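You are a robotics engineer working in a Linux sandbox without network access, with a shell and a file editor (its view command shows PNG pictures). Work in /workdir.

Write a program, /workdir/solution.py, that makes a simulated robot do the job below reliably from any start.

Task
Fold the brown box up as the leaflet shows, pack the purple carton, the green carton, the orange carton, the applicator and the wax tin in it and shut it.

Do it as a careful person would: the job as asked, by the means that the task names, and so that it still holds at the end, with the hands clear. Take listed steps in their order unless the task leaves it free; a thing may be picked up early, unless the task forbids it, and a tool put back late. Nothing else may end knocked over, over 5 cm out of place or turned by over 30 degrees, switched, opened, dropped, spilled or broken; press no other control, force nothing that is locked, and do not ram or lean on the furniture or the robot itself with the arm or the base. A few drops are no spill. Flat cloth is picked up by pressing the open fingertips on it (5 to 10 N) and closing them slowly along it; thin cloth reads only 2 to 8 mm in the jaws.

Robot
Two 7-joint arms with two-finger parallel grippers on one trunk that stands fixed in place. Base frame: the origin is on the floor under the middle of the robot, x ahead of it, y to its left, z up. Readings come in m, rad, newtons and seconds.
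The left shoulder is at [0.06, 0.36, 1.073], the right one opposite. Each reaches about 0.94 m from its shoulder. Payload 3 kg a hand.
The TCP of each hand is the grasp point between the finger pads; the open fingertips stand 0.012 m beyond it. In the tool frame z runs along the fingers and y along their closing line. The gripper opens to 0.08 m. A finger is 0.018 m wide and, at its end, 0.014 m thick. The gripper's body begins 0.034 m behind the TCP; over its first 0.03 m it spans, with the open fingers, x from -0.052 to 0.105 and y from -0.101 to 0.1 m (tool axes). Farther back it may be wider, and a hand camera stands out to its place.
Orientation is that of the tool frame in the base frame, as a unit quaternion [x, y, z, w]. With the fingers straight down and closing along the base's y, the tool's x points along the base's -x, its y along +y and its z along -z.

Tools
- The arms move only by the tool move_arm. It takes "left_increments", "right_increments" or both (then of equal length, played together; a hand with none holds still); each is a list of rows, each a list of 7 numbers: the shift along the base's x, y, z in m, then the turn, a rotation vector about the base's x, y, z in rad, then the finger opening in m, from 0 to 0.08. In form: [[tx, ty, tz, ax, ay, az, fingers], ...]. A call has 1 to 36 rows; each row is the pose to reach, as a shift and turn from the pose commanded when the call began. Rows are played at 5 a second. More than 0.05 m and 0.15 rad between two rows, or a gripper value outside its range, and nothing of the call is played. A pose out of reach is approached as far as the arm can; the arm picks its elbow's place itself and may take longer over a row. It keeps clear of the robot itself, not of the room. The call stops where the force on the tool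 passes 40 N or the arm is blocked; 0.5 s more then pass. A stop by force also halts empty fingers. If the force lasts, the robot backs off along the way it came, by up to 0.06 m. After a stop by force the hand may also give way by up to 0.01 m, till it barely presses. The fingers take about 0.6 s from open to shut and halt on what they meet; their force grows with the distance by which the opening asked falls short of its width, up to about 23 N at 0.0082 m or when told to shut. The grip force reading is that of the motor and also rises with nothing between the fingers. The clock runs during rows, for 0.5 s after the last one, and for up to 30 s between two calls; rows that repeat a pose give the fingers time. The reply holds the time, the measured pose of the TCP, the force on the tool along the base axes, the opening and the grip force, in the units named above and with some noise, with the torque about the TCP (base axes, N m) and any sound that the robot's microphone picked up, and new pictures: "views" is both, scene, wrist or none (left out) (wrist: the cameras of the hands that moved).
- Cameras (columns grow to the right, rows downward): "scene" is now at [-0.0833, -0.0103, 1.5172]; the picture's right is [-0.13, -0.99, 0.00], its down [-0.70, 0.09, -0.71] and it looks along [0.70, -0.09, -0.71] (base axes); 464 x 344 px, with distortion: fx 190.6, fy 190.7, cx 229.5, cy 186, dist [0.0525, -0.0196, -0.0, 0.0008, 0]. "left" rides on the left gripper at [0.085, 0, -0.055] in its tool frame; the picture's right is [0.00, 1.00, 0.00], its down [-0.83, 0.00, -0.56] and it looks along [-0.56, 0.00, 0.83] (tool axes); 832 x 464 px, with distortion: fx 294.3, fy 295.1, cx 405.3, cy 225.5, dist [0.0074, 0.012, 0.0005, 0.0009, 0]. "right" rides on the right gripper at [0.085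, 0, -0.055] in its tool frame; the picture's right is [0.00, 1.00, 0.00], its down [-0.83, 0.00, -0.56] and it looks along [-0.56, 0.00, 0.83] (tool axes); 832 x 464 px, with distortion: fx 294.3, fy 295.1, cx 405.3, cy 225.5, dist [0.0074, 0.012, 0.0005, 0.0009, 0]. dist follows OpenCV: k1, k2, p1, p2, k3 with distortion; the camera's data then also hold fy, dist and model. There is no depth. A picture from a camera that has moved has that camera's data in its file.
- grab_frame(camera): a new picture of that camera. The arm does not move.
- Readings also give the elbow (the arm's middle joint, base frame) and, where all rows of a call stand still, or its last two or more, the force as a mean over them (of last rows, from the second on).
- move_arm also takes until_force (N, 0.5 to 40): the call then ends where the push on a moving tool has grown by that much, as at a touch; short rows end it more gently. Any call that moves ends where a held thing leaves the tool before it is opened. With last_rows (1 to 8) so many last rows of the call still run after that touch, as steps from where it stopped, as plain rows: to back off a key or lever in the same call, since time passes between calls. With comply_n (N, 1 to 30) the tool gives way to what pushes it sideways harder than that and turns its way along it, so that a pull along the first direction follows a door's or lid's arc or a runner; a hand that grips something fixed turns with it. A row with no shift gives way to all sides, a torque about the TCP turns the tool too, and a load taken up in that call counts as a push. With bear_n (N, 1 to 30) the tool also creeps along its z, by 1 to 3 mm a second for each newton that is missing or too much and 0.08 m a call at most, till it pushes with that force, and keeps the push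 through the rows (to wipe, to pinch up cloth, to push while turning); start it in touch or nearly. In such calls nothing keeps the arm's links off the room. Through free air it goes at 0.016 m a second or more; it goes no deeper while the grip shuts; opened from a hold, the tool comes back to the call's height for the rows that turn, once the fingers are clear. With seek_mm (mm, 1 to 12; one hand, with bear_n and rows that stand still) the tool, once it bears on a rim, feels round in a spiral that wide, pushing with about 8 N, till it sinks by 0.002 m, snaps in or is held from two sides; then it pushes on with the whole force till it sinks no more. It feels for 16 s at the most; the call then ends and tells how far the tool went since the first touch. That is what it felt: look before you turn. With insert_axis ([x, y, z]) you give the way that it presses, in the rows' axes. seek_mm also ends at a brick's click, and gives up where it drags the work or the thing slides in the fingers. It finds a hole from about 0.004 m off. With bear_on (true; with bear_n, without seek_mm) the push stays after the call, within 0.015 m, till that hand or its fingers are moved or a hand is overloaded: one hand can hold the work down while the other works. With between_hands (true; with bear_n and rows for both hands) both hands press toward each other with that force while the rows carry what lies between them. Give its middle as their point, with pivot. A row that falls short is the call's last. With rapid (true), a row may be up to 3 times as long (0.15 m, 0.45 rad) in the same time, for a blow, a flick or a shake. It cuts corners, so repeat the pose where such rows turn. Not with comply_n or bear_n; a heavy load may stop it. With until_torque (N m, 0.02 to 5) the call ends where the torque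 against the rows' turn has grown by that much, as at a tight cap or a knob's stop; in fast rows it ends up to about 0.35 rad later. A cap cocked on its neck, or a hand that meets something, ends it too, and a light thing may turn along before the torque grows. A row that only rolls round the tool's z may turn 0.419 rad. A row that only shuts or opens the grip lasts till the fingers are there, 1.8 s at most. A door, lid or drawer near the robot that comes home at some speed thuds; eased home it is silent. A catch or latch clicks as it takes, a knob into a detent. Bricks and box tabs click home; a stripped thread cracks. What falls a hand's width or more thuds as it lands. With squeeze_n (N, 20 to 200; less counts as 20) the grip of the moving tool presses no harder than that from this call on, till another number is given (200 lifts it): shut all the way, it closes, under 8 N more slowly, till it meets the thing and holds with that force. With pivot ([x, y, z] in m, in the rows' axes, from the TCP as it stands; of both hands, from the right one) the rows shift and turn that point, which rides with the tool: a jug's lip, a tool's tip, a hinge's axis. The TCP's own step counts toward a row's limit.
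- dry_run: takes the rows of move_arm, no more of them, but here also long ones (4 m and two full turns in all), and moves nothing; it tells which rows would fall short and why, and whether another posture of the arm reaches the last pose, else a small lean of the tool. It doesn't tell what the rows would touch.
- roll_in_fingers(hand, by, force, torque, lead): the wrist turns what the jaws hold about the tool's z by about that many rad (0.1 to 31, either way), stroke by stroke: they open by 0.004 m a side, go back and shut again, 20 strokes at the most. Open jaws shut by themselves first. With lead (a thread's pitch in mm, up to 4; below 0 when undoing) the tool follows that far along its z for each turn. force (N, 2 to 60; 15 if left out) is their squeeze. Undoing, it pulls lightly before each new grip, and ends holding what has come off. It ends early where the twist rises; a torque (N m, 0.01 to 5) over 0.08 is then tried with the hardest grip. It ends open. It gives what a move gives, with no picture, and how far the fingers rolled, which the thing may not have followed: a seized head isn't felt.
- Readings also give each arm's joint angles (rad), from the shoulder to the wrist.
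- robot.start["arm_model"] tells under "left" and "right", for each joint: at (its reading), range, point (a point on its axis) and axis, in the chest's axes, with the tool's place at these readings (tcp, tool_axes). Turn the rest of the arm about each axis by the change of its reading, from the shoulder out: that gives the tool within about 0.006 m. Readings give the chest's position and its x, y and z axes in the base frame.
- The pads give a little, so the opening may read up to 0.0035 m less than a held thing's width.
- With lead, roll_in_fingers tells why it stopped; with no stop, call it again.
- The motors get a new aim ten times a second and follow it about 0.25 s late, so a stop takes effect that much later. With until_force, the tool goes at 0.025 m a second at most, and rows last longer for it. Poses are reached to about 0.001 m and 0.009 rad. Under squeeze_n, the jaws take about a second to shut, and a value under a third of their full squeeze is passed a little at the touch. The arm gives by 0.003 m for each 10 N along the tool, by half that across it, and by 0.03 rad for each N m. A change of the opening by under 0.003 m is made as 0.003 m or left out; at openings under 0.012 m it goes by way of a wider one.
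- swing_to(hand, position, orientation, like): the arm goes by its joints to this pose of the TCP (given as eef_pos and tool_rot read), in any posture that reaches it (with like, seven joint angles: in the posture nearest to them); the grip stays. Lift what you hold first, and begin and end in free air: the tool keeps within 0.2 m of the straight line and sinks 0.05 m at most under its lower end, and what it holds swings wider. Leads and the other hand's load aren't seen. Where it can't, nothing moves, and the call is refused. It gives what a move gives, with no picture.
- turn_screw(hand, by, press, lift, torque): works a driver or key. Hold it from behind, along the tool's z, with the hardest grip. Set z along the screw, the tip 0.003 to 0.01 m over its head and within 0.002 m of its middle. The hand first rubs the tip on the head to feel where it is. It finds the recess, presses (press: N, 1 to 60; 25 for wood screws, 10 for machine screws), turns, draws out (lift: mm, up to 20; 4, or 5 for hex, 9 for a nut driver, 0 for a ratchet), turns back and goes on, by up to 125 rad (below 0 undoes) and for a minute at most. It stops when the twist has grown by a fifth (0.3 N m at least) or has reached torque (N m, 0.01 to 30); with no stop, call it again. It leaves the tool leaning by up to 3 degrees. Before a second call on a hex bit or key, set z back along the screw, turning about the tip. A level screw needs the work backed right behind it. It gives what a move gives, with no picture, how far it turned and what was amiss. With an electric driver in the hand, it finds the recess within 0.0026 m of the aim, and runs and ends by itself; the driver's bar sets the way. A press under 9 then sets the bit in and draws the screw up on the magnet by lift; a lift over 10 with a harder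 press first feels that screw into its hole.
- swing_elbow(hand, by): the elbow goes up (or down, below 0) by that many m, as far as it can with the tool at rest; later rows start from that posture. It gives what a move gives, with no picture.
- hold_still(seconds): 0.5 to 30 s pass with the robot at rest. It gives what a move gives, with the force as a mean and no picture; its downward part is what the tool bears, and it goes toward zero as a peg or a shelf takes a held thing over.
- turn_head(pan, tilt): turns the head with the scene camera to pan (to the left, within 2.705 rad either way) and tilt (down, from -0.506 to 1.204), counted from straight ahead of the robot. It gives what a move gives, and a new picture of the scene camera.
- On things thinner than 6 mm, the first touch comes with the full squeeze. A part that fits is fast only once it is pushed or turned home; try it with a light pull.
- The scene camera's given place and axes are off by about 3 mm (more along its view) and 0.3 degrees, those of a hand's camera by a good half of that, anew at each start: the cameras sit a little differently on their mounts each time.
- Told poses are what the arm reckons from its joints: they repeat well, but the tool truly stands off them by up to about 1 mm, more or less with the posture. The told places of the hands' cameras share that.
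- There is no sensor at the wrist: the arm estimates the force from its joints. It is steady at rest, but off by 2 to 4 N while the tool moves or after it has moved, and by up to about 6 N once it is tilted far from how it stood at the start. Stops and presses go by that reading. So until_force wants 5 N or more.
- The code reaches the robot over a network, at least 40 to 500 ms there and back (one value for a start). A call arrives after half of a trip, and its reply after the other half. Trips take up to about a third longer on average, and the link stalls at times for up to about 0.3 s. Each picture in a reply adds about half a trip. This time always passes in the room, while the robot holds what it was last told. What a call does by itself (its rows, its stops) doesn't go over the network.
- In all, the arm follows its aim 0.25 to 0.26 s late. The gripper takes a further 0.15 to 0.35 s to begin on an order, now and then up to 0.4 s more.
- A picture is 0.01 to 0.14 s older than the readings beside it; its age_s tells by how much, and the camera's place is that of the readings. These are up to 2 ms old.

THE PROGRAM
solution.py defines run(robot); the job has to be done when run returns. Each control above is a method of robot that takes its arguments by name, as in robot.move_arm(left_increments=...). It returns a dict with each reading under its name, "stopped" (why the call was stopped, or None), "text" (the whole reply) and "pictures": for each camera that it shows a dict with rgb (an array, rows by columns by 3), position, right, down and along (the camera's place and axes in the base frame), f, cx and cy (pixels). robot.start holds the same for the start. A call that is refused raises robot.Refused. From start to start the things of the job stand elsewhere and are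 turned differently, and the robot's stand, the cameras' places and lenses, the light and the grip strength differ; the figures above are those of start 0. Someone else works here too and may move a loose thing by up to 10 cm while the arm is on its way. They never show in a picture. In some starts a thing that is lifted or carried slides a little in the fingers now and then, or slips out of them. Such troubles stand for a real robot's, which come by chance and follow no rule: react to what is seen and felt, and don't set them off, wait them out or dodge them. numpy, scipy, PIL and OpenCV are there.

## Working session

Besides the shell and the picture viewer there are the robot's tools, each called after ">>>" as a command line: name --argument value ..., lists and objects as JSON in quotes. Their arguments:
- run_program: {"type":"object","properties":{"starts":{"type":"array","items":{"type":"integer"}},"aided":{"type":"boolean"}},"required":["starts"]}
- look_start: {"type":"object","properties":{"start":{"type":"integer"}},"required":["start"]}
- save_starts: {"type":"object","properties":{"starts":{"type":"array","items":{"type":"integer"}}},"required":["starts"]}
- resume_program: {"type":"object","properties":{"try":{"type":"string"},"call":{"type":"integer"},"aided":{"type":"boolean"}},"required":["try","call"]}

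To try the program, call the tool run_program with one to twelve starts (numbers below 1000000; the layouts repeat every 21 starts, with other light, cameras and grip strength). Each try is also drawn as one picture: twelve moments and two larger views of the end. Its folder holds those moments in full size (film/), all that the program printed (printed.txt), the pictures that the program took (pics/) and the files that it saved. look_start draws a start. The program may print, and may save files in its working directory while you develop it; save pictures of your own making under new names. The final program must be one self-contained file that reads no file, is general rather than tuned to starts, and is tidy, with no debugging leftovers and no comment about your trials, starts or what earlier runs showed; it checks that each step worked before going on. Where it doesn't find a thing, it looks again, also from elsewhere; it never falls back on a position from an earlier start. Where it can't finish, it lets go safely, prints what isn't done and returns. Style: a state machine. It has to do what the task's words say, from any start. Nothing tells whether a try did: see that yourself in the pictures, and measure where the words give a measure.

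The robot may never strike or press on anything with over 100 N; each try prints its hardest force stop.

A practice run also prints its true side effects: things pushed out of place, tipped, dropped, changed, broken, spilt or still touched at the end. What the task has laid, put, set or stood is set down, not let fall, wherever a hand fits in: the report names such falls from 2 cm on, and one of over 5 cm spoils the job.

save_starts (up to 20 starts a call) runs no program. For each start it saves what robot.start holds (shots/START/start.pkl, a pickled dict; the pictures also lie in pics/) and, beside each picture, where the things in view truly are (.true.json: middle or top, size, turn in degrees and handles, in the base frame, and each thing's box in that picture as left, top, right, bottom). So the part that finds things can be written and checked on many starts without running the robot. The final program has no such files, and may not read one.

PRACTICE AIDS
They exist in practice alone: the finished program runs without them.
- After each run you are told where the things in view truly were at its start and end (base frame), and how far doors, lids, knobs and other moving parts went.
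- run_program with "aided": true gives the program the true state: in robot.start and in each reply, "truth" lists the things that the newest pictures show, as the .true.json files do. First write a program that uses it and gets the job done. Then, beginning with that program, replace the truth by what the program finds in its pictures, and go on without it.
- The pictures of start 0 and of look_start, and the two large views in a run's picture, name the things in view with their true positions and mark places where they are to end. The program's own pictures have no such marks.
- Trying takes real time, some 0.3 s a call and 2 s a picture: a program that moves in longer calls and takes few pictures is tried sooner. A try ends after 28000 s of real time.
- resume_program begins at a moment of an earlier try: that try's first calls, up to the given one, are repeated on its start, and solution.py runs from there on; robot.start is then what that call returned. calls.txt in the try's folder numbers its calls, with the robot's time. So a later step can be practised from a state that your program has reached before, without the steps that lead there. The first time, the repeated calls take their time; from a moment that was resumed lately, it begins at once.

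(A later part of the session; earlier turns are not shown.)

```bash
cd /workdir && cat src/c_eyes.py
```

```text
# ---------------------------------------------------------------------------- pictures

STEP, LINE = 0, 1       # the kinds of mark: a step in colour, a dark line
DIRECTIONS = 12
COLOURS = {             # range of hue and least depth of colour
    'wax tin': (-15, 13, 0.4), 'applicator': (13, 48, 0.19), 'purple carton': (45, 92, 0.25),
    'tray': (100, 160, 0.3), 'towel': (160, 205, 0.3), 'green carton': (190, 250, 0.25),
    'orange carton': (-60, -15, 0.48), 'wood': (-100, -54, 0.14),
}


def bell(across, width, along, length=5):
    weights = np.exp(-0.5 * (across / width) ** 2 - 0.5 * (along / length) ** 2).astype(np.float32)
    return weights / weights.sum()


class View:
    """A picture with the pose of its camera. The mount is the camera's error: m and rad, in its own axes."""

    FOCUS = 0.27    # the mount's error turns the camera about the point this far ahead
    WOOD = (0.13, -0.29)    # the logarithms of the wood's red and blue over its green, in white light
    FINGER = np.array([(0.34, 0.24), (0.64, 0.24), (1.3, 0.9), (0.55, 0.9), (0.34, 0.56)])

    def __init__(self, picture, mount=np.zeros(6)):
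        self.told = np.array(picture['position'], float), np.array([picture[k] for k in ('right', 'down', 'along')], float)
        self.lens = np.array([[picture['f'], 0, picture['cx']], [0, picture['fy'], picture['cy']], [0, 0, 1]])
        self.rgb, inside = (cv2.undistort(image, self.lens, np.array(picture['dist'], float))
                            for image in (picture['rgb'], np.full(picture['rgb'].shape[:2], 255, np.uint8)))
        for side in (-1, 1):
            finger = self.FINGER * [side, 1] * self.lens.diagonal()[:2] + self.lens[:2, 2]
            cv2.fillPoly(inside, [finger.astype(np.int32)], 0)
        self.free = cv2.erode(inside, np.ones((9, 9)), borderValue=0) > 250
        self.remount(mount)

    def remount(self, mount):
        position, axes = self.told
        self.axes = Rot.from_rotvec(mount[3:]).as_matrix() @ axes
        self.position = position + mount[:3] @ axes + self.FOCUS * (axes[2] - self.axes[2])

    def project(self, points):
        seen = (points - self.position) @ (self.lens @ self.axes).T
        return seen[..., :2] / np.maximum(seen[..., 2:], 1e-3)

    def from_above(self, image, xs, ys):
        """An image of this view redrawn on the table top: rows along x, columns along y."""
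        pixels = self.project(np.stack(np.broadcast_arrays(xs[:, None], ys[None, :], TABLE), -1)).astype(np.float32)
        return cv2.remap(image.astype(np.uint8), pixels[..., 0], pixels[..., 1], cv2.INTER_NEAREST) > 0

    def spot(self, pixel, z):
        """The point at this height that a pixel shows."""
        ray = np.linalg.solve(self.lens @ self.axes, [*pixel, 1])
        return self.position + ray * (z - self.position[2]) / min(ray[2], -1e-3)

    def brown(self):
        """The pixels that show wood or card."""
        hue, saturation, value = cv2.split(cv2.cvtColor(cv2.blur(self.rgb, (5, 5)), cv2.COLOR_RGB2HSV))
        warm = self.free & (hue > 5) & (hue < 34) & (saturation > 25) & (value > 50)
        return warm & (saturation > 0.55 * np.percentile(saturation[warm], 85)) if warm.sum() > 5000 else self.free

    def colours(self):
        """The hue and the depth of each pixel's colour. The wood tells the colour of the light."""
        rgb = cv2.GaussianBlur(self.rgb, (3, 3), 0)
        log, clipped = np.log(rgb + np.float32(8)), rgb[..., 0] > 250
        log[clipped & (rgb[..., 1] < 220), 0] += 0.12
        chroma = log[..., [0, 2]] - log[..., [1]]
        wood = self.brown & ~clipped if (self.brown & ~clipped).sum() > 3000 else self.brown
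        red, blue = cv2.split(chroma - np.median(chroma[wood], 0) + np.float32(self.WOOD))
        return np.degrees(np.arctan2(blue, red)), np.hypot(red, blue)

    def painted(self, name):
        """The pixels that have the colour of this thing."""
        (hue, depth), (least, most, palest) = self.colours, COLOURS[name]
        return ((hue - least) % 360 < most - least) & (depth > palest) & self.free

    def marks(self):
        """How much each pixel looks like a mark, by kind and direction: sharp maps and spread ones."""
        log = np.log(self.rgb.astype(np.float32) + 12)
        sharp, spread = np.zeros((2, 2, DIRECTIONS, *self.free.shape), np.float32)
        x, y = np.meshgrid(np.arange(-12, 13), np.arange(-12, 13))
        for k in range(DIRECTIONS):
            c, s = cosd(180 * k / DIRECTIONS), sind(180 * k / DIRECTIONS)
            along, across = x * c + y * s, y * c - x * s
            steps = cv2.filter2D(log, -1, across * (bell(across, 0.8, along) / 0.64 - bell(across, 2.2, along) / 6.9))
            usual = steps[::3, ::3][self.brown[::3, ::3]]
            size = np.linalg.norm(usual, axis=1)
            noise = np.linalg.cholesky(np.cov(usual[size <= np.percentile(size, 90)].T) + np.eye(3) * 0.0004 ** 2)
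            step = (cv2.transform(steps, np.linalg.inv(noise)) ** 2).sum(2) / 9
            darker = cv2.filter2D(log[..., 1], -1, bell(across, 4, along) - bell(across, 1.6, along))
            for kind, strength in ((STEP, step), (LINE, (np.maximum(darker, 0) / 0.012) ** 2)):
                mark = np.log1p(np.minimum(strength, 30))
                sharp[kind, k] = (mark - cv2.filter2D(mark, -1, bell(across, 4.5, along, 2))) * self.free
                wide = cv2.dilate(sharp[kind, k], np.ones((5, 5)))
                spread[kind, k] = (wide - cv2.blur(wide, (25, 25))) * self.free
        return sharp, spread

    def match(self, points, tangents, kinds, spread=False):
        """How well marks at these places in the room fit the picture."""
        if not points.size:
            return np.atleast_2d(points[..., 0])
        pixels = self.project(points)
        run = self.project(points + 0.002 * tangents) - pixels
        direction = np.rint(np.arctan2(run[..., 1], run[..., 0]) * DIRECTIONS / math.pi) % DIRECTIONS
        height, width = self.free.shape
        rows = np.clip(pixels[..., 1], 0, height - 1) + (kinds * DIRECTIONS + direction) * height
        maps = self.marks[spread].reshape(-1, width)
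        return cv2.remap(maps, *(np.atleast_2d(a).astype(np.float32) for a in (pixels[..., 0], rows)), cv2.INTER_LINEAR)

    def shows(self, points):
        column, row = np.moveaxis(np.clip(self.project(points), 0, np.array(self.free.shape[::-1]) - 1).astype(int), -1, 0)
        return self.free[row, column]


# ---------------------------------------------------------------------------- the box in the pictures

Marks = collections.namedtuple('Marks', 'points tangents kinds shown')
SLOTS = {               # dark lines: the slots for the tabs, and the gaps round the lid once it is shut
    'base': [((38, -85.3), (75, -85.3)), ((-38, -85.3), (-75, -85.3))],
    'lid': [((99.7, 150), (99.7, 315)), ((-99.7, 150), (-99.7, 315)), ((-95, 319.3), (95, 319.3))],
}


def pieces(start, end):
    """The middles and directions of short pieces of a line in the flat blank."""
    run = np.subtract(end, start)
    count = max(1, round(np.linalg.norm(run) / 13))
    shares = (np.arange(count) + 0.5) / count
    return [(*(start + share * run), *unit(run)) for share in shares if np.linalg.norm(run) > 6]


def blank_lines():
    """For each panel, the pieces of its cut edges, of its crease and of its slots."""
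    lines = {}
    for name, panel in PANELS.items():
        children = [child.outline for child in PANELS.values() if child.parent == name]
        cuts = []
        for start, end in zip(panel.outline, panel.outline[1:]):
            for piece in pieces(start, end):
                inside = (cv2.pointPolygonTest(np.float32(child), piece[:2], True) for child in children)
                if name != 'base' and max(inside, default=-9) < -1:
                    cuts.append(piece)
        crease = pieces(panel.outline[-1], panel.outline[0]) if panel.parent else []
        slots = [piece for start, end in SLOTS.get(name, []) for piece in pieces(start, end)]
        lines[name] = [np.array(found).reshape(-1, 4) for found in (cuts, crease, slots)]
    return lines


LINES = blank_lines()


def hidden(points, eye, frames):
    """Which of the points lie behind a panel, seen from the eye."""
    behind = np.zeros(points.shape[:2], bool)
    for name, (turn, shift) in frames.items():
        source, target = ((p - shift[:, None]) @ turn - [0, 0, CARD / 2] for p in (eye, points))
        share = target[..., 2:] / (target[..., 2:] - source[..., 2:] + 1e-9)
        hit = (target + share * (source - target))[..., :2]
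        corners = cv2.convexHull(np.float32(PANELS[name].outline))[:, 0]
        inward = (np.roll(corners, -1, 0) - corners) @ [[0, 1], [-1, 0]]
        within = (hit @ inward.T > (corners * inward).sum(1)).all(-1)
        behind |= within & (share[..., 0] > 0) & (share[..., 0] < 1) & (np.abs(target[..., 2]) > 2.2)
    return behind


def box_marks(folds, names, eye):
    """The marks that these panels leave in a picture taken from the eye, all in the box's axes."""
    frames, parts = panel_frames(folds), []
    count = max(np.size(fold) for fold in folds.values())

    def add(lines, height, kind, shown, inward=0.0):
        flat = np.column_stack([lines[:, :2], np.full(len(lines), height)]) - inward
        points = np.broadcast_to(flat @ np.swapaxes(turn, 1, 2) + shift[:, None], (count, len(lines), 3))
        tangents = np.broadcast_to(lines[:, 2:] @ np.swapaxes(turn, 1, 2)[:, :2], points.shape)
        parts.append((points, tangents, np.full(points.shape[:2], kind), np.broadcast_to(shown, points.shape[:2])))

    for name in names:
        (turn, shift), (cuts, crease, slots), panel = frames[name], LINES[name], PANELS[name]
        source = (eye - shift[:, None]) @ turn
        inner_face = source[..., 2] > CARD / 2
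        middle = np.mean(panel.outline, 0)
        normals = cuts[:, [3, 2]] * [1, -1]
        normals *= np.sign(((cuts[:, :2] - middle) * normals).sum(1, keepdims=True))
        sight = source - np.column_stack([cuts[:, :2], np.zeros(len(cuts))])
        cut_face = (sight[..., :2] * normals).sum(-1) > 0.3 * np.linalg.norm(sight, axis=-1)
        add(cuts, CARD, STEP, inner_face | cut_face)
        add(cuts, 0, STEP, ~inner_face | cut_face)
        add(slots, CARD / 2, LINE, inner_face if name == 'base' else turn[:, 2, 2:] < -0.99)
        if panel.parent:
            fold = np.reshape(folds[name], (-1, 1))
            corner = np.tan(np.radians(np.minimum(fold, 100) / 2))[..., None] * CARD / 2 * [*panel.outward, 0]
            add(crease, CARD, LINE, inner_face, -corner)
            add(crease, CARD, STEP, inner_face & (fold > 25), -corner)
            add(crease, 0, STEP, ~inner_face & (fold > 25), corner / 2)
    points, tangents, kinds, shown = (np.concatenate(part, 1) for part in zip(*parts))
    return Marks(points, tangents, kinds, shown & ~hidden(points, eye, frames))


def family(*names):
    """These panels and all that hang on them."""
    found = list(names)
    for name in HINGED:
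        if PANELS[name].parent in found and name not in found:
            found.append(name)
    return found


def climb(score, start, spans, rounds=4):
    """Raises the score by scanning one coordinate after the other, over ever shorter spans."""
    best = np.array(start, float)
    for shrink in 0.55 ** np.arange(rounds):
        for step in np.diag(spans) * shrink / 5:
            best = max((best + k * step for k in (0, -1, 1, -2, 2, -3, 3, -4, 4, -5, 5)), key=score)
    return best


class BoxFit:
    """Lays the box over some views until its edges and creases lie on those in the pictures."""

    FAIR = 0.45     # the least quality of a fit that is believed

    def __init__(self, views, box):
        self.views, self.box = views, Box(*box.origin[:2], box.yaw, box.folds)

    def pose(self):
        return np.array([*self.box.origin[:2], self.box.yaw])

    def shown_marks(self, names, every=1):
        found = [box_marks(self.box.folds, names, self.box.local(view.position)) for view in self.views]
        return [[part[marks.shown][::every] for part in marks[:3]] for marks in found]

    def matches(self, marks, poses, spread=False):
        """For each pose (x, y, yaw) of the box, the match of each mark."""
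        poses = np.atleast_2d(poses)
        turns = Rot.from_euler('z', -poses[:, 2:]).as_matrix()
        origins = np.column_stack([poses[:, :2], np.full(len(poses), TABLE)])[:, None]
        return np.hstack([view.match(points @ turns / 1000 + origins, tangents @ turns, kinds, spread)
                          for view, (points, tangents, kinds) in zip(self.views, marks)])

    def search(self, names, reach, swing):
        """Tries all poses within reach (m) and swing of the present one."""
        shifts = np.arange(-reach, reach + 0.001, 0.004)
        grid = np.stack(np.meshgrid(shifts, shifts, [0.0]), -1).reshape(-1, 3) + self.pose()
        marks, peaks = self.shown_marks(names, 3), []
        for turn in np.radians(np.arange(-swing, swing + 0.1, 1.5)):
            scores = self.matches(marks, grid + [0, 0, turn], True).sum(1)
            peaks += [(scores[k], *(grid[k] + [0, 0, turn])) for k in np.argsort(scores)[-2:]]
        marks = self.shown_marks(names)

        def score(pose):
            return self.matches(marks, pose).sum()

        best = max((climb(score, peak[1:], [0.004, 0.004, 0.018]) for peak in sorted(peaks)[-5:]), key=score)
        self.box = Box(*best, self.box.folds)

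    def polish(self):
        marks = self.shown_marks(PANELS)
        best = climb(lambda pose: self.matches(marks, pose).sum(), self.pose(), [0.001, 0.001, 0.005], 3)
        self.box = Box(*best, self.box.folds)

    def calibrate(self, mount):
        """Fits the camera's mount together with the pose, and gives the mount."""
        marks = self.shown_marks(PANELS)

        def score(values):
            for view in self.views:
                view.remount(values[3:])
            return self.matches(marks, values[:3]).sum() - ((values[3:] / 0.003) ** 2).sum()

        best = np.concatenate([self.pose(), mount])
        for _ in range(2):
            best = climb(score, best, [0.004, 0.004, 0.012] + [0.005] * 3 + [0.006] * 3, 5)
        score(best)
        self.box = Box(*best[:3], self.box.folds)
        return best[3:]

    def scan(self, names, stiffness):
        """Tries all folds of one panel or two. Each degree away from the present fold costs the stiffness."""
        step = 1 if len(names) == 1 else 3
        grids = np.meshgrid(*(self.box.folds[name] + np.arange(-135, 135, step) for name in names))
        possible = np.all([(grid > -9) & (grid < 125) for grid in grids], 0)
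        tried = {name: grid[possible] for name, grid in zip(names, grids)}
        scores = -stiffness * sum(np.minimum(np.abs(folds - self.box.folds[name]), 30) for name, folds in tried.items())
        turn = self.box.turn.as_matrix().T
        for view in self.views:
            marks = box_marks({**self.box.folds, **tried}, family(*names), self.box.local(view.position))
            match = view.match(marks.points @ turn / 1000 + self.box.origin, marks.tangents @ turn, marks.kinds)
            scores = scores + (match * marks.shown).sum(1)
        self.box.folds.update({name: float(folds[np.argmax(scores)]) for name, folds in tried.items()})

    def track(self, moved):
        """Finds the box near where it was, with these panels folded anyhow. Tells whether it did."""
        still = [name for name in PANELS if name not in family(*moved)]
        chains = [[PANELS[name].parent, name] for name in moved if PANELS[name].parent in moved]
        before = self.box
        for names, reach, swing in ((still, 0.048, 12), (PANELS, 0.048, 12), (still, 0.16, 42)):
            self.box = before
            self.search(names, reach, swing)
            if self.quality(names) > self.FAIR:
                for group in chains + [[name] for name in moved]:
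                    self.scan(group, 0.03)
                self.polish()
                for name in HINGED:
                    self.scan([name], 0.1 if name in moved else 1.5)
                self.polish()
                if min(self.quality(PANELS), self.quality(family(*moved) or PANELS)) > self.FAIR:
                    return True
        return False

    def quality(self, names):
        """The mean match of the marks that these panels should leave in the pictures."""
        marks = self.shown_marks(names)
        seen = sum(view.shows(self.box.origin + self.box.turn.apply(points) / 1000).sum()
                   for view, (points, _, _) in zip(self.views, marks) if len(points))
        return self.matches(marks, self.pose()).sum() / (seen + 10)


# ---------------------------------------------------------------------------- the goods in the pictures

GOODS = {'purple carton': (75, 28, 26), 'green carton': (70, 40, 18), 'orange carton': (80, 26, 20),
         'applicator': (70, 32, 22), 'wax tin': (45, 45, 20)}
TIN = 'wax tin'
Good = collections.namedtuple('Good', 'name foot yaw size')     # the foot is the middle of its underside


def good_corners(name, size):
    """The corners of a good from its foot, mm. Of the tin only the red lid counts."""
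    if name == TIN:
        return np.array([(cosd(a) / 2, sind(a) / 2, z) for a in range(0, 360, 15) for z in (0.65, 1)]) * size
    return np.array([(x, y, z) for x in (-0.5, 0.5) for y in (-0.5, 0.5) for z in (0, 1)]) * size


class GoodFit:
    """Lays a good over some views until its outline holds most of its colour and of its label."""

    def __init__(self, views, name):
        self.views, self.name = views, name
        self.own = [view.painted(name) for view in views]
        self.weights = []
        for view, own in zip(views, self.own):
            other = functools.reduce(np.logical_or, map(view.painted, GOODS))
            green = cv2.blur(view.rgb[..., 1], (5, 5))
            label = (view.colours[1] < 0.17) & (green > 0.7 * np.median(green[view.brown]))
            cases = [own, ~view.free, label, view.painted('tray'), view.painted('wood'), other]
            weights = [1, 0, 0.7 if 'carton' in name else 0.1, -1, -0.2 if 'orange' in name else -1, -0.4]
            self.weights.append(np.select(cases, weights, 0.2).astype(np.float32))

    def blotches(self):
        """Where patches of the good's colour lie."""
        found = []
        for view, own in zip(self.views, self.own):
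            _, _, stats, middles = cv2.connectedComponentsWithStats(cv2.erode(own.astype(np.uint8), np.ones((2, 2))))
            for k in 1 + np.argsort(-stats[1:, cv2.CC_STAT_AREA])[:4]:
                spot = view.spot(middles[k], TABLE + 0.02)
                if stats[k, cv2.CC_STAT_AREA] > 25 and all(np.linalg.norm(spot - other) > 0.03 for other in found):
                    found.append(spot)
        return found

    def cover(self, corners):
        """For each view, the weights within the outline, its pixels in sight and its area."""
        found = np.zeros((len(self.views), 3))
        for k, (view, weights) in enumerate(zip(self.views, self.weights)):
            pixels = np.clip(view.project(corners), -999, 1999)
            (left, top), (right, bottom) = np.maximum([pixels.min(0), pixels.max(0) + 2], 0).astype(int)
            patch = weights[top:bottom, left:right]
            if patch.size:
                hull = cv2.convexHull(np.int32((pixels - [left, top]) * 16))
                inside = patch[cv2.fillConvexPoly(np.zeros(patch.shape, np.uint8), hull, 1, shift=4) > 0]
                found[k] = inside.sum(), np.count_nonzero(inside), cv2.contourArea(hull) / 256
        return found

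    def find(self, possible, floor_at):
        """The good that fits best at a possible place, upright or on its side, or None."""
        spots = list(filter(possible, self.blotches()))
        length, width, height = GOODS[self.name]
        tin, tries = self.name == TIN, []
        for size, trust in [((length, width, height), 1.0)] + [((length, height, width), 0.87)] * (width - height > 3 and not tin):
            corners = good_corners(self.name, size) / 1000
            for spot in spots:

                def cover(pose, corners=corners, z=floor_at(spot)):
                    c, s = cosd(pose[2]), sind(pose[2])
                    return self.cover(corners @ [[c, s, 0], [-s, c, 0], [0, 0, 1]] + [*pose[:2], z])

                def score(pose, cover=cover, trust=trust):
                    return cover(pose)[:, 0].sum() * trust

                for yaw in (0,) if tin else (0, 45, 90, 135):
                    pose = climb(score, [*spot[:2], yaw], [0.025, 0.025, 30], 1)
                    tries.append((score(pose), pose, size, score, cover))
        best, most = None, 0
        for _, pose, size, score, cover in sorted(tries, key=lambda found: -found[0])[:4]:
            pose = climb(score, pose, [0.012, 0.012, 16], 5)
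            weight, seen, area = cover(pose).T
            if score(pose) > most and possible(pose):
                whole = ((weight > 0.4 * seen) & (seen > 0.97 * area) & (area > 250)).any()
                best, most = Good(self.name, np.array([*pose[:2], floor_at(pose)]), pose[2], size) if whole else None, score(pose)
        return best


# ---------------------------------------------------------------------------- looking

Room = collections.namedtuple('Room', 'edge tray towel')


def largest_patch(mask):
    mask = cv2.morphologyEx(mask.astype(np.uint8), cv2.MORPH_OPEN, np.ones((3, 3)))
    count, labels, stats, _ = cv2.connectedComponentsWithStats(mask)
    return labels == 1 + np.argmax(stats[1:, cv2.CC_STAT_AREA]) if count > 1 else mask > 0


def measure_room(views):
    """The table's near edge and the points that the tray and the towel cover."""
    xs, ys = np.arange(0.44, 1.0, 0.002), np.arange(-0.95, 0.45, 0.002)
    grid = np.stack(np.meshgrid(xs, ys, indexing='ij'), -1)
    tray = towel = np.zeros(grid.shape[:2], bool)
    edges = []
    for view in views:
        tray = tray | largest_patch(view.from_above(view.painted('tray'), xs, ys) & (ys > -0.25))
        towel = towel | largest_patch(view.from_above(view.painted('towel'), xs, ys) & (ys < -0.35))
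        wood = view.from_above(view.brown, xs, ys).astype(np.uint8)
        first = cv2.morphologyEx(wood, cv2.MORPH_OPEN, np.ones((7, 7))).argmax(0)
        in_sight = view.from_above(view.free, xs, ys)[first - 3, np.arange(len(ys))]
        edges += list(xs[first[(first > 2) & in_sight & (xs[first] < view.position[0])]])
    if len(edges) < 50 or tray.sum() < 2000:
        raise Setback("the table's edge or the tray is not in sight")
    counts = np.convolve(np.histogram(edges, xs - 0.001)[0], np.ones(3), 'same')
    return Room(xs[np.argmax(counts)], grid[tray], grid[towel])


class Eyes:
    """Takes the wrist cameras where they see best and finds the box and the goods."""

    AHEAD = np.array([1.0, 0, 0])

    def __init__(self, arms):
        self.arms = arms
        self.mount = {LEFT: np.zeros(6), RIGHT: np.zeros(6)}
        self.room = None
        self.views = []     # the latest views of the box

    def view(self, hand):
        return View(self.arms.picture(hand), self.mount[hand])

    def view_from(self, hand, position, heading, slant=22):
        """Takes the hand's camera to a position, slanted from the vertical towards the heading."""
        turn = tool_turn(heading * sind(slant - 34) - UP * cosd(slant - 34), -heading)
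        tip = position + turn.apply([-0.085, 0, 0.055 + TIP])
        while stretch(hand, tip, turn) > REACH - 0.015:
            tip += unit((SHOULDER[hand] - tip) * [1, 1, 0]) * 0.005
        self.arms.travel(hand, tip, turn, 80, height=tip[2])
        return self.view(hand)

    def view_box(self, box, x, y, heading):
        position = box.point(x, y, 0)
        position[2] = max(TABLE + 0.25, box.top() + 0.14)
        return self.view_from(RIGHT, position, box.way(*heading, 0))

    def survey(self):
        """Finds the flat blank, fits the right camera's mount to it and measures the room."""
        wide = []
        for y in (-0.25, -0.05, -0.45):
            wide.append(self.view_from(RIGHT, np.array([0.6, y, TABLE + 0.33]), self.AHEAD, 14))
            fit = BoxFit(wide, Box(0.7, -0.2, math.pi))
            fit.search(PANELS, 0.22, 42)
            if fit.quality(PANELS) > fit.FAIR:
                break
        else:
            raise Setback('the blank is not in sight')
        close = [self.view_box(fit.box, *place) for place in ((80, 60, (-1, 0)), (0, 60, (0, -1)), (-80, 60, (1, 0)))]
        close.append(self.view_from(RIGHT, np.array([0.6, fit.box.origin[1] - 0.33, TABLE + 0.3]), self.AHEAD, 14))
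        fit = BoxFit(close, fit.box)
        fit.search(PANELS, 0.012, 3)
        self.mount[RIGHT] = fit.calibrate(np.zeros(6))
        if fit.quality(PANELS) < 0.7:
            self.mount[RIGHT] = np.zeros(6)
            raise Setback('the blank does not lie still')
        self.arms.park(RIGHT)
        left = self.view_from(LEFT, np.array([0.6, 0.1, TABLE + 0.33]), self.AHEAD, 16)
        self.room = measure_room([*wide, close[-1], left])
        return fit.box

    def look(self, box, focus, moved):
        """The box as it stands now. The views centre on the focus, a Y of the box."""
        self.arms.park(LEFT)
        if self.arms.cramped(RIGHT):
            self.arms.park(RIGHT)
        for places in (((-70, 80, (0, -1)), (80, -40, (-1, 0))), ((60, 130, (0, -1)), (-80, 0, (1, 0)))):
            self.views = [self.view_box(box, x, focus + y, heading) for x, y, heading in places]
            fit = BoxFit(self.views, box)
            if fit.track(moved):
                return fit.box
        raise Setback('the box is not found')

    def find_good(self, name, views, box, near=None):
        tray = cv2.convexHull(np.float32(self.room.tray))

        def floor_at(spot):
            if cv2.pointPolygonTest(tray, (float(spot[0]), float(spot[1])), False) > 0:
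                return TABLE + 0.004
            return TABLE + CARD / 1000 * box.holds([*spot[:2], TABLE])

        def possible(spot):
            return (self.room.edge < spot[0] < 1.0 and -0.6 < spot[1] < 0.36
                    and (near is None or np.linalg.norm(spot[:2] - near[:2]) < 0.07))

        return GoodFit(views, name).find(possible, floor_at)

    def find_goods(self, box):
        """All the goods, in the latest views of the box or else in new ones of the tray."""
        goods = {name: self.find_good(name, self.views, box) for name in GOODS}
        x, y = self.room.tray.mean(0)
        for position in ((x - 0.1, y), (x - 0.2, y - 0.15), (x - 0.15, y + 0.12), None):
            missing = [name for name, good in goods.items() if good is None]
            if not missing:
                return list(goods.values())
            if position is None:
                raise Setback(f'the {missing[0]} is not in sight')
            self.arms.park(RIGHT)
            view = self.view_from(LEFT, np.array([*position, TABLE + 0.28]), self.AHEAD, 22)
            goods.update({name: self.find_good(name, [view], box) for name in missing})
```

```bash
cd /workdir && sed -n 1,300p src/d_hands.py
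```

```text
# ---------------------------------------------------------------------------- folding moves

def widest_roll(gap):
    """The roll at which the palm of a hand standing on its inner finger nears the table."""
    overhang = 94 - gap / 2
    return math.degrees(math.acos(4 / math.hypot(46, overhang))) - atand(overhang, 46)


def plan_bend(crease, most, overhang):
    """The inset and the (roll, gap, opening asked) rows that bend a panel by rolling and closing."""
    fold = crease.fold
    for roll in np.arange(-20 if overhang else -1 if fold < 9 else 0.5, 26):
        inset = crease.inset_for(roll)
        hooked = crease.edge_in_hand(inset, fold, roll)[1]
        if hooked < 23:
            break
    asked = 76.9 if overhang or fold >= 22 else 74 if fold < 9 else 75.4
    gap, rows = 80, [(roll, 79, asked)] * 3
    while roll + 2.5 < widest_roll(gap) - 1 and fold < most:
        roll += 2.5
        while crease.edge_in_hand(inset, fold, roll)[1] < hooked and fold < 90 + roll:
            fold += 0.25
        gap = crease.gap_at(inset, fold, roll)
        asked = gap - 3 if gap <= asked - 0.05 else asked
        rows.append((roll, gap - 1, asked))
    if hooked > 18:
        while fold < min(most, 104 + roll) and gap > 17:
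            gap -= 3.05
            roll = min(roll, widest_roll(gap - 2))
            while crease.gap_at(inset, fold, roll) > gap and fold < most:
                fold += 0.25
            rows.append((roll, gap - 1, gap - 3))
        rows += plan_tip_push(inset, fold, most, roll, gap, rows[-1][2], 5)
    return inset, rows[0][0], rows


def plan_overfold(crease, most):
    """The same for a standing panel that is to be pushed over and down."""
    for first_roll in range(24, 0, -1):
        inset = crease.inset_for(first_roll)
        if crease.edge_in_hand(inset, crease.fold, first_roll)[1] > 20:
            break
    fold, roll, gap, rows = crease.fold, first_roll, 80, []
    while fold < 90 + roll:
        gap -= 3.05
        roll = min(roll + 2, widest_roll(gap - 2) - 1)
        while crease.gap_at(inset, fold, roll) > gap and fold < most:
            fold += 0.25
        rows.append((roll, gap - 1, gap - 2))
    return inset, first_roll, rows + plan_tip_push(inset, fold, most, roll, gap, gap - 2, 4)


def plan_tip_push(inset, fold, most, roll, gap, asked, step):
    """Rows in which the outer fingertip follows one spot of the panel over the crease."""
    radius, rows = (gap + 9) * sind(roll) / sind(fold), []
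    while fold < most:
        fold = min(most, fold + step)
        out = inset + radius * cosd(fold) + 1.5 * sind(fold)
        up = radius * sind(fold) - 1.5 * cosd(fold) - 1.5
        gap = math.hypot(out, up) - 9
        asked = gap - 2 if gap <= asked - 1.05 else asked
        rows.append((atand(up, out), gap, asked))
    return rows


Hold = collections.namedtuple('Hold', 'hand spot camera opening lean')
FRONT_HOLD = Hold(LEFT, (65, -155), (1, 0), 66, 0)
HOLDS = {'near side': Hold(RIGHT, (-40, 20), (-1, 0), 80, 0), 'far side': FRONT_HOLD,
         'near back ear': FRONT_HOLD, 'far back ear': FRONT_HOLD,
         'far front ear': Hold(LEFT, (68, -188), (0, -1), 30, 14),
         'near front ear': Hold(RIGHT, (0, 170), (0, 1), 80, 0)}


class Hands:
    """The moves that fold the box. Each starts and ends with the fingers clear of the card."""

    SINK = 0.45     # mm that an arm's aim must sink for each newton of push
    SWAY = 0.1      # mm that a pressing fingertip strays forward for each newton
    DENT = 0.45     # mm that the card gives under a touch
    DWELL = 5       # s for which a fold is held; it then keeps 0.6 of its angle

    def __init__(self, arms):
        self.arms = arms
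        self.holder = LEFT
        self.clicked = False    # whether the front wall's tabs were heard to click into their slots

    # ---- one finger holds the sheet down, the other folds the panel beyond the crease

    def roll_of(self, crease):
        return math.degrees(math.asin(self.arms.pose(RIGHT)[1].apply(UP) @ crease.outward))

    def height_of(self, crease, across):
        """The height of the point that lies across mm outward of the right fingertips' middle."""
        return crease.local(self.arms.tip(RIGHT))[1] + across * sind(self.roll_of(crease))

    def press_down(self, crease, roll, gap, height, force, extra_roll):
        """Sinks the inner finger onto the sheet until it pushes with about that force."""
        shares = np.minimum(1, np.arange(1, 9) / 7)
        extra_roll += 0.07 * force - 0.5 * crease.outward[0]
        bottom = CARD - self.SINK * force
        poses = [(*crease.stance(s, roll + s * extra_roll, gap, height + s * (bottom - height)), gap) for s in shares]
        rows = np.array(self.arms.increments(crease.stance(0, roll, gap, height), poses))
        rows[:, 0] -= self.SWAY * force * shares / 1000
        return self.arms.rows(RIGHT, rows)

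    def pry(self, crease):
        """Cracks a flat crease: the outer finger pinches the panel's edge and rolls it up."""
        arms, inset, force = self.arms, 9, 19
        gap = crease.width + inset - 9
        roll = -math.degrees(3.9 / (gap + 9))
        arms.travel(RIGHT, *crease.stance(inset + 16, roll, gap, 14), gap)
        arms.move(RIGHT, crease.stance(inset + 16, roll, gap, 2), step=0.001, until_force=5)
        table = self.height_of(crease, gap / 2 + 9) - CARD + self.DENT
        arms.must(RIGHT, crease.stance(inset + 16, roll, gap, table + 10), crease.stance(inset - 5, roll, gap, table + 10),
                  crease.stance(inset - 5, roll, gap, table + 5.6), step=0.006)
        arms.move(RIGHT, crease.stance(inset + 2, roll, gap, table + 5.1), step=0.002)
        if self.press_down(crease, roll, gap, CARD + 1.2, force, 0.6) and self.level(crease, gap, table, force):
            asked = gap
            for squeeze in (4.8, 3.1, 3.1):
                asked -= squeeze
                if not arms.rows(RIGHT, [[*(-0.0005 * crease.outward), 0, 0, 0, asked / 1000]] * 3) or arms.grip(RIGHT) > 6:
                    break
            gap = arms.gap(RIGHT)
            poses = [(*crease.stance(r * inset / 520, r, gap - min(3, r / 10) * inset / 26), asked)
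                     for r in np.linspace(1.25, widest_roll(gap) + 3.5, 14)]
            if not arms.reply['stopped']:
                arms.rows(RIGHT, arms.increments(crease.stance(0, 0, gap), poses))
        self.step_off(crease)

    def level(self, crease, gap, table, force):
        """Trims roll and push until the outer finger just grazes the table."""
        for _ in range(3):
            roll, lack = self.roll_of(crease), force - self.arms.force(RIGHT)[2]
            high = self.height_of(crease, gap / 2) - table - 0.1
            if abs(high) < 0.2 and abs(lack) < 4:
                break
            poses = [(*crease.stance(0, roll - s * math.degrees(high / (gap + 9)), gap, CARD - 0.4 * lack * s), gap)
                     for s in (0.33, 0.67, 1)]
            if not self.arms.rows(RIGHT, self.arms.increments(crease.stance(0, roll, gap), poses)):
                return False
        return True

    def bend(self, crease, most, overhang=False):
        """Bends a panel whose edge is off the table, up to the given fold."""
        self.stroke(crease, *plan_bend(crease, most, overhang), force=20)
        self.step_off(crease)

    def overfold(self, crease, most):
        """Folds a standing panel nearly flat onto the sheet, so that it stays upright."""
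        if self.stroke(crease, *plan_overfold(crease, most), force=18):
            self.arms.wait(self.DWELL)
        self.step_off(crease)

    def stroke(self, crease, inset, roll, rows, force):
        """Stands the inner finger on the sheet and plays the rows. Tells whether they ran to their end."""
        arms = self.arms
        tip, turn = crease.stance(inset - 4, roll, 80, 4.8)
        arms.must(RIGHT, *arms.route(RIGHT, tip - turn.apply(UP * 0.035), turn, 80), (tip - turn.apply(UP * 0.006), turn))
        arms.move(RIGHT, (tip, turn), crease.stance(inset + 1.5, roll, 80, 4.8), step=0.002)
        going = self.press_down(crease, roll, 80, self.height_of(crease, -49), force, 0)
        for _ in range(2):
            lack = force - arms.force(RIGHT)[2]
            if going and abs(lack) >= 3:
                going = arms.nudge(RIGHT, [-UP * 0.0004 * lack * s for s in (0.33, 0.67, 1)])
        start = crease.stance(0, roll, 80)
        while rows and going:
            poses = [(*crease.stance(0, r, gap), asked) for r, gap, asked in rows[:36]]
            going = arms.rows(RIGHT, arms.increments(start, poses))
            start, rows = poses[-1], rows[36:]
        return going

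    def step_off(self, crease):
        """Takes the weight off the inner finger, opens outward and withdraws."""
        arms = self.arms
        rise = min(0.011, 0.003 + 0.0004 * max(arms.force(RIGHT)[2], 0))
        free = arms.tip(RIGHT)[2] + 0.003
        for _ in range(3):
            if arms.nudge(RIGHT, [UP * rise / 2, UP * rise]) or arms.tip(RIGHT)[2] > free:
                break
        tip, turn = arms.pose(RIGHT)
        across, gap = turn.apply([0, 1, 0]), arms.gap(RIGHT)
        across *= np.sign(across @ crease.outward)
        path = [(tip + across * (g - gap) / 2000, turn, g) for g in np.linspace(gap, 80, 2 + int((80 - gap) / 10))[1:]]
        back = path[-1][0] - turn.apply(UP * 0.03)
        away = [(back, turn, 80), (back + UP * 0.05, crease.turn(0))]
        if not arms.move(RIGHT, *path, *away):
            arms.must(RIGHT, path[-1], *away)

    def carry(self, box, goal):
        """Slides the box to the goal by its near side wall."""
        arms, fold = self.arms, box.folds['near side']

        def grip_at(place, radius):
            crease = Crease(place, 'near side')
            return crease.point(radius * cosd(fold), 1.5 + radius * sind(fold)), crease.turn(fold - 90)

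        arms.travel(RIGHT, *grip_at(box, 75), 30)
        arms.must(RIGHT, grip_at(box, 33), step=0.015)
        arms.set_jaws(RIGHT, 0)
        arms.move(RIGHT, grip_at(goal, 33), step=0.012)
        arms.set_jaws(RIGHT, 30)
        arms.must(RIGHT, grip_at(goal, 80), step=0.02)

    # ---- one hand keeps the box still

    def press_sheet(self, box, hold):
        """Presses the flat sheet on the table with both fingertips, and keeps pressing."""
        arms, force, hand, camera = self.arms, 18, hold.hand, box.way(*hold.camera, 0)
        turn = tool_turn(-UP * cosd(hold.lean) - camera * sind(hold.lean), camera)
        arms.travel(hand, box.point(*hold.spot, 14), turn, hold.opening)
        arms.must(hand, (box.point(*hold.spot, 4.5 + 9 * sind(hold.lean)), turn), step=0.003)
        push = np.array([-self.SWAY * force, 0, -1.5 - 0.42 * force]) / 1000
        arms.nudge(hand, [push * s for s in np.linspace(0.125, 1, 8)])
        self.keep_pressing(hand, force)

    def press_back_ears(self, box):
        """The right palm bears on the back ears, which keeps the sides upright and the box still."""
        turn = tool_turn(-UP, box.way(0, 1, 0))
        self.arms.travel(RIGHT, box.point(0, 117, 18), turn, 30)
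        self.arms.move(RIGHT, (box.point(0, 117, 0), turn), step=0.002)
        self.keep_pressing(RIGHT, 16)

    def keep_pressing(self, hand, force):
        self.holder = hand
        if not self.arms.nudge(hand, [np.zeros(3)] * 4, bear_n=force, bear_on=True):
            raise Setback(f'the {hand} hand could not hold the box down')

    def stop_pressing(self, hand):
        self.arms.nudge(hand, [UP * z for z in (0.005, 0.012, 0.04, 0.08)])

    def grip_near_side(self, box, y, pitch):
        arms, turn = self.arms, tool_turn(box.way(0, sind(pitch), -cosd(pitch)), box.way(0, -1, 0))
        tip, self.holder = box.point(101.5, y, 8 + pitch), LEFT
        arms.travel(LEFT, tip - turn.apply(UP * 0.05), turn, 30)
        arms.must(LEFT, (tip, turn), step=0.02)
        arms.set_jaws(LEFT, 0)
        arms.shift(LEFT, -UP * 0.0015)

    def release_near_side(self):
        tip, turn = self.arms.aim[LEFT]
        self.arms.must(LEFT, *[(tip + UP * 0.0015, turn, 30)] * 3, (tip - turn.apply(UP * 0.05), turn), step=0.02)

    # ---- the sides

    def push_side(self, hand, box, side, most):
        """Closed fingers fold a side wall over, so far that it springs back to upright."""
        arms, crease, lean = self.arms, Crease(box, side), 24 if hand == LEFT else 0
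        turn = tool_turn(-sind(lean) * crease.outward - cosd(lean) * UP, crease.outward)

        def pushing(fold, clear=0.0):
            radius, down = (np.interp(fold + lean, [85, 95], ends) for ends in ([53, 44], [9, 0]))
            out = radius * cosd(fold) + 1.5 * sind(fold) + 9 * cosd(lean) - down * sind(lean)
            up = 1.5 + radius * sind(fold) - 1.5 * cosd(fold) - 9 * sind(lean) - down * cosd(lean)
            return crease.point(out + clear, max(up, 12)) + box.way(0, -0.062, 0), turn

        folds = np.linspace(crease.fold, most, 30)
        path, axis = [pushing(crease.fold, 12), *map(pushing, folds)], turn.apply([1, 0, 0])
        sway = np.clip(lean_needed(hand, path, axis), 17, 20) if hand == LEFT else 0
        beside, *path = (leaned(pose, axis, sway) for pose in path)
        arms.travel(hand, *beside, 0, height=0.85)
        arms.move(hand, *path)
        arms.wait(self.DWELL)
        reached = folds[np.argmin([np.linalg.norm(arms.tip(hand) - tip) for tip, _ in path])]
        back = [leaned(pushing(fold), axis, sway) for fold in np.linspace(reached, 0.6 * reached - 20, 7)[1:]]
        arms.must(hand, *back, (back[-1][0] + crease.outward * 0.008 + UP * 0.02, back[-1][1]))

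    # ---- the ears

    def sweep_ear(self, hand, box, ear, most):
        """The outer finger folds the ear in while the inner one keeps the side wall from tipping."""
        arms, (sx, sy) = self.arms, np.sign(PANELS[ear].hinge)
        side, camera = box.folds[PANELS[ear].parent], -1 if ear == 'far front ear' else 1

        def pose(x, y, swing):
            turn = tool_turn(-UP, box.way(camera * cosd(swing), -camera * sx * sy * sind(swing), 0))
            upright, axis = (box.point(sx * x, sy * y, 16), turn), box.way(0, 1, 0)
            return leaned(upright, axis, lean_needed(hand, [upright], axis, 0.028), 0.028)

        def backed(swing):
            return pose(85 + 8 * min(1, (42 - swing) / 25) + 47 * sind(swing), 38 + 47 * cosd(swing), swing)

        def pushing(fold, clear=0.0):
            off = 9 * abs(cosd(fold)) + 7 * abs(sind(fold)) + 1.5 + clear
            x = 101.5 + 20 * cosd(side + 6 * cosd(fold)) - 42 * sind(fold) + off * cosd(fold)
            return pose(x, 41.5 + 42 * cosd(fold) + off * sind(fold), 0)

        arms.travel(hand, *backed(42), 80, height=0.85)
        arms.must(hand, *map(backed, np.linspace(42, -8, 14)), *map(pushing, np.linspace(52, most, 13)))
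        arms.wait(self.DWELL)
        rest = 0.6 * most - 10
        tip, turn = pushing(rest, 4)
        arms.must(hand, *map(pushing, np.linspace(most - 15, rest, 4)), (tip, turn), (tip + UP * 0.09, turn))

    def tuck_ear(self, box, ear):
        """Closed fingers fold a back ear on, until it stays out of the back wall's way."""
        sx, turn = np.sign(PANELS[ear].hinge[0]), tool_turn(-UP, box.way(0, 1, 0))

        def pushing(fold, z=30):
```

```bash
cd /workdir && sed -n 301,530p src/d_hands.py
```

```text
            off = 14 * abs(cosd(fold)) + 9 * abs(sind(fold)) + 1.5
            x, y = 101.5 - 38 * sind(fold) + off * cosd(fold), 88.5 + 38 * cosd(fold) + off * sind(fold)
            return box.point(sx * x, y, z), turn

        start = box.folds[ear] - 18
        self.arms.travel(RIGHT, *pushing(start), 0, height=0.84)
        self.arms.must(RIGHT, *map(pushing, np.linspace(start, 146, 18)))
        self.arms.wait(self.DWELL)
        self.arms.must(RIGHT, *map(pushing, np.linspace(134, 76, 6)), pushing(76, 85))

    # ---- the front wall

    FRONT_X = 45    # where along the front wall the left hand works

    def pull_front(self, box):
        """Cracks the front wall's crease by pulling at the standing inner wall."""
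        arms, crease = self.arms, Crease(box, 'front', self.FRONT_X)
        slope = sum(box.folds[name] for name in ('front', 'ridge', 'inner'))

        def grip_at(fold, slope, along=39):
            return (crease.point(53 * cosd(fold) + along * cosd(slope), 1.5 + 53 * sind(fold) + along * sind(slope)),
                    crease.turn(slope - 90))

        pull = [grip_at(f, np.interp(f, [crease.fold, max(50, crease.fold + 10)], [slope, 100]))
                for f in np.linspace(crease.fold, 80, 20)]
        pull += [grip_at(f, 68 + 0.4 * f) for f in np.linspace(70, 42, 4)]
        path = [grip_at(crease.fold, slope, 85), *pull, grip_at(42, 84.8, 85)]
        lean = lean_needed(LEFT, path, box.way(0, 1, 0))
        above, *pull, away = (leaned(pose, box.way(0, 1, 0), lean) for pose in path)
        arms.travel(LEFT, *above, 40, height=0.88)
        arms.must(LEFT, pull[0], step=0.02)
        arms.set_jaws(LEFT, 0)
        arms.move(LEFT, *pull[1:])
        arms.must(LEFT, *[(*arms.aim[LEFT], 40)] * 3, away)

    def roll_front(self, box):
        """Stands the front wall up, rolls the inner wall over the ears and presses its tabs into their slots."""
        arms, crease, axis = self.arms, Crease(box, 'front', self.FRONT_X), box.way(0, 1, 0)
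        slope = sum(box.folds[name] for name in ('front', 'ridge', 'inner'))

        def inner_at(out, up, roll, gap):
            return crease.point(out + gap / 2 * cosd(roll), up + gap / 2 * sind(roll)), crease.turn(roll), gap

        def outer_at(up, roll, gap, asked):
            return crease.point(2 - gap / 2 * cosd(roll), up - gap / 2 * sind(roll)), crease.turn(roll), asked

        def pushing(fold, slope, roll, gap):
            back = 14 * np.clip((190 + roll - slope) / 20, 0, 1)
            return inner_at(53 * cosd(fold) + 34 * cosd(slope) + 1.5 * sind(slope) + back * cosd(roll),
                            1.5 + 53 * sind(fold) + 34 * sind(slope) - 1.5 * cosd(slope) + back * sind(roll), roll, gap)

        if slope - crease.fold > 85:
            over = [inner_at(15, 72, -40, 56), inner_at(-20, 69, -40, 52)]
        else:
            over = [pushing(crease.fold + (85 - crease.fold) * s, slope + (125 - slope) * s, -22 - 20 * s, 50)
                    for s in np.linspace(0, 1, 8)] + [pushing(86, 140, -42, 56), pushing(88, 155, -42, 52)]
        over += [inner_at(*p) for p in ((-34, 62, -40, 48), (-36, 54, -36, 46), (-35, 46, -28, 41), (-31, 36, -15, 34),
                                        (-25, 29, -5, 27), (-19, 25, 0, 21))]
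        ends = [outer_at(*p) for p in ((14, 8, 24, 24), (14, 8, 15, 0), (14, -14, 12, 0), (3, 0, 10, 0))]
        lean = lean_needed(LEFT, over + ends, axis, 0.04)
        *over, wide, pinched, wrung, pressed = (leaned(p, axis, lean, 0.04) for p in over + ends)
        clicks = arms.clicks
        if crease.fold > 80:
            arms.travel(LEFT, wide[0] - wide[1].apply(UP * 0.07), wide[1], 60)
            arms.must(LEFT, (*wide[:2], 60), step=0.008)
        else:
            self.press_back_ears(box)
            arms.travel(LEFT, over[0][0] + crease.outward * 0.012, *over[0][1:], height=0.89)
            arms.must(LEFT, *over, step=0.005)
            self.stop_pressing(RIGHT)
        for _ in range(5):
            for pose, step in ((wide, 0.003), (pinched, 0.003), (wrung, 0.001), (pressed, 0.0015)):
                arms.move(LEFT, pose, step=step)
            arms.set_jaws(LEFT, 24)
            if arms.clicks > clicks:
                break
        arms.move(LEFT, (*wide[:2], 40), (wide[0] - wide[1].apply(UP * 0.08), wide[1]), step=0.02)
        self.clicked = arms.clicks > clicks

    def press_ridge(self, box):
        """Presses the tabs to the bottom of their slots. Gives the ridge's height, mm."""
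        turn = tool_turn(-UP, box.way(1, 0, 0))
        self.arms.travel(RIGHT, box.point(0, -76, 66), turn, 0)
        self.arms.move(RIGHT, (box.point(0, -76, 45), turn), step=0.001)
        height = box.local(self.arms.tip(RIGHT))[2]
        self.arms.must(RIGHT, (box.point(0, -76, 90), turn), step=0.01)
        return height

    # ---- the back wall and the lid

    def lift_lid(self, box):
        """Cracks the back wall's crease by lifting the lid at its flap."""
        arms, flap = self.arms, box.folds['flap']

        def grip_at(fold, along=20):
            slope = fold + flap
            return (box.lid_point(fold, 0, -35, 172.5 + along * cosd(flap), along * sind(flap)),
                    tool_turn(box.way(0, -cosd(slope), -sind(slope)), box.way(-1, 0, 0)))

        arms.travel(RIGHT, *grip_at(box.folds['back'], 70), 30)
        arms.must(RIGHT, grip_at(box.folds['back']), step=0.02)
        arms.set_jaws(RIGHT, 0)
        arms.move(RIGHT, *map(grip_at, np.linspace(box.folds['back'], 60, 20)[1:]))
        arms.move(RIGHT, *map(grip_at, np.linspace(52, 16, 6)))
        arms.must(RIGHT, *[(*arms.aim[RIGHT], 30)] * 3, grip_at(16, 70))

    @staticmethod
    def behind_lid(box, slope, x, gap):
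        """Fingers that push the lid up from behind."""
        pitch = np.clip((75 - slope) * 0.35, 0, 18)
        turn = tool_turn(box.way(0, -sind(pitch), -cosd(pitch)), box.way(0, 1, 0))
        if slope < 90:
            return box.lid_point(slope, 0, x, 174, -1.5) + turn.apply([0.009, 0, 0.014]), turn, gap
        return box.lid_point(90, slope - 90, x, 160, -1.5) + turn.apply([0.009, 0, 0]), turn, gap

    def get_behind_lid(self, box, x, gap):
        slope = box.folds['back'] + box.folds['lid']
        tip, turn, _ = self.behind_lid(box, slope, x, gap)
        self.arms.travel(RIGHT, tip + box.way(0, 0.015, -0.004), turn, gap, height=max(0.95, tip[2] + 0.06))
        return slope

    def raise_back(self, box):
        """Pushes the back wall upright once; the lid then rests high enough to be shut later."""
        slope = self.get_behind_lid(box, 0, 60)
        self.arms.move(RIGHT, *(self.behind_lid(box, s, 0, 60) for s in np.linspace(slope, 100, 26)))
        tip, turn, _ = self.behind_lid(box, 42, 0, 60)
        tip += box.way(0, 0.015, 0)
        self.arms.must(RIGHT, *(self.behind_lid(box, s, 0, 60) for s in np.linspace(100, 42, 10)),
                       (tip, turn), (tip + UP * 0.09, turn))

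    @staticmethod
    def astride_lid(box, slope, x):
        """The right hand with one fingertip on the lid and the other's corner at x, by the far wing."""
        gap, gape = 66, 180 - slope
        dy = min(31.5 / max(sind(gape), 0.01), gap * cosd(20)) * np.clip((slope - 92) / 28, 0, 1)
        dx = math.sqrt(gap ** 2 - dy ** 2)
        along = np.interp(slope, [90, 120], [160, 150 - dy * cosd(gape)])
        flank = np.array([dy, -dx, 0]) / gap
        middle = np.array([-dx, -dy, 0]) / 2 - 9 * flank
        return (box.lid_point(90, slope - 90, x + dx, along, -1.5) + box.way(*middle) / 1000,
                tool_turn(-UP, box.way(*-flank)), gap)

    @staticmethod
    def beside_wing(box, slope, x):
        """The slanted left fingers with their tips' edge at x, by the near wing."""
        turn = tool_turn(box.way(-sind(55), 0, -cosd(55)), UP)
        return box.lid_point(90, slope - 90, x, 145, 28) - turn.apply([0.009, 0, 0]), turn, 0

    def shut_lid(self, box):
        """Swings the lid over, squeezes both wings in between the sides and pushes on. Gives the slope reached."""
        arms = self.arms

        def both(slopes, xs):
            steps = list(np.broadcast(slopes, xs))
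            return arms.follow({RIGHT: [self.astride_lid(box, s, -x) for s, x in steps],
                                LEFT: [self.beside_wing(box, s, x) for s, x in steps]})

        self.grip_near_side(box, -55, 24)
        slope = self.get_behind_lid(box, -95, 66)
        arms.must(RIGHT, *(self.behind_lid(box, s, -95, 66) for s in np.linspace(slope, 89.9, 14)),
                  *(self.astride_lid(box, s, -130) for s in np.linspace(92, 128, 13)))
        self.release_near_side()
        tip, turn = arms.aim[LEFT]
        beside, slanted, _ = self.beside_wing(box, 128, 160)
        arms.must(LEFT, (tip + box.way(0.06, -0.02, 0.01), turn, 0), (beside + box.way(0.01, -0.02, -0.01), slanted),
                  (beside, slanted), self.beside_wing(box, 128, 130))
        self.note('ready')
        both(128, np.linspace(130, 94, 10))
        self.note('squeezed')
        both(np.linspace(130, 153, 12), 94)
        self.note('down')
        both(153, np.linspace(94, 116, 5))
        self.note('let go')
        slopes = np.linspace(154.5, 180, 18)
        home = [self.astride_lid(box, s, -116) for s in slopes]
        for first in range(0, 18, 3):
            if not arms.move(RIGHT, *home[first:first + 3]) or arms.force(RIGHT)[2] > 14:
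                break
        self.note('home')
        reached = slopes[np.argmin([abs(tip[2] - arms.tip(RIGHT)[2]) for tip, *_ in home])]
        arms.shift(RIGHT, UP * 0.03, step=0.005)
        arms.shift(LEFT, box.way(0.05, 0, 0.03))
        arms.shift(RIGHT, UP * 0.1)
        return reached

    def press_lid(self, box):
        """Presses the lid home and holds it there until its creases have set. Gives its height, mm."""
        arms, turn = self.arms, tool_turn(-UP, box.way(0, 1, 0))
        home = box.point(-25, -45, 52.5), turn
        arms.travel(RIGHT, box.point(-25, -45, 125), turn, 50, height=0.9)
        arms.move(RIGHT, home, step=0.002, until_force=12)
        if box.local(arms.tip(RIGHT))[2] > 75:
            self.keep_pressing(RIGHT, 12)
            self.tuck_flap(box)
            arms.sync(RIGHT)
            arms.move(RIGHT, home, step=0.002, until_force=12)
        arms.wait(self.DWELL)
        height = box.local(arms.tip(RIGHT))[2]
        arms.shift(RIGHT, UP * 0.06, step=0.006)
        return height

    def tuck_flap(self, box):
        """The left fingers push the flap, whose edge stands on the ridge, into the box."""
        turn = tool_turn(box.way(0, sind(45), -cosd(45)), UP)
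        outside, inside = (box.point(25, y, 76) - turn.apply([0.009, 0, 0]) for y in (-108, -76))
        self.arms.travel(LEFT, outside, turn, 0, height=0.85)
        self.arms.move(LEFT, (inside, turn), step=0.002)
        self.note('tucked')
        self.arms.must(LEFT, (outside + UP * 0.03, turn), step=0.01)
        self.arms.park(LEFT)

    def retreat(self):
        """Lets go of whatever the hands touch and takes them up."""
        arms = self.arms
        for hand in (OTHER[self.holder], self.holder):
            if arms.tip(hand)[2] < TABLE + 0.24:
                arms.nudge(hand, [UP * 0.002, UP * 0.004])
                tip, turn = arms.pose(hand)
                opening = min(80, arms.gap(hand) + 16)
                back = tip - turn.apply(UP * 0.04)
                arms.move(hand, *[(tip, turn, opening)] * 3, (back, turn), (back + UP * 0.06, turn), step=0.015)

    def note(self, tag):
        pass
```

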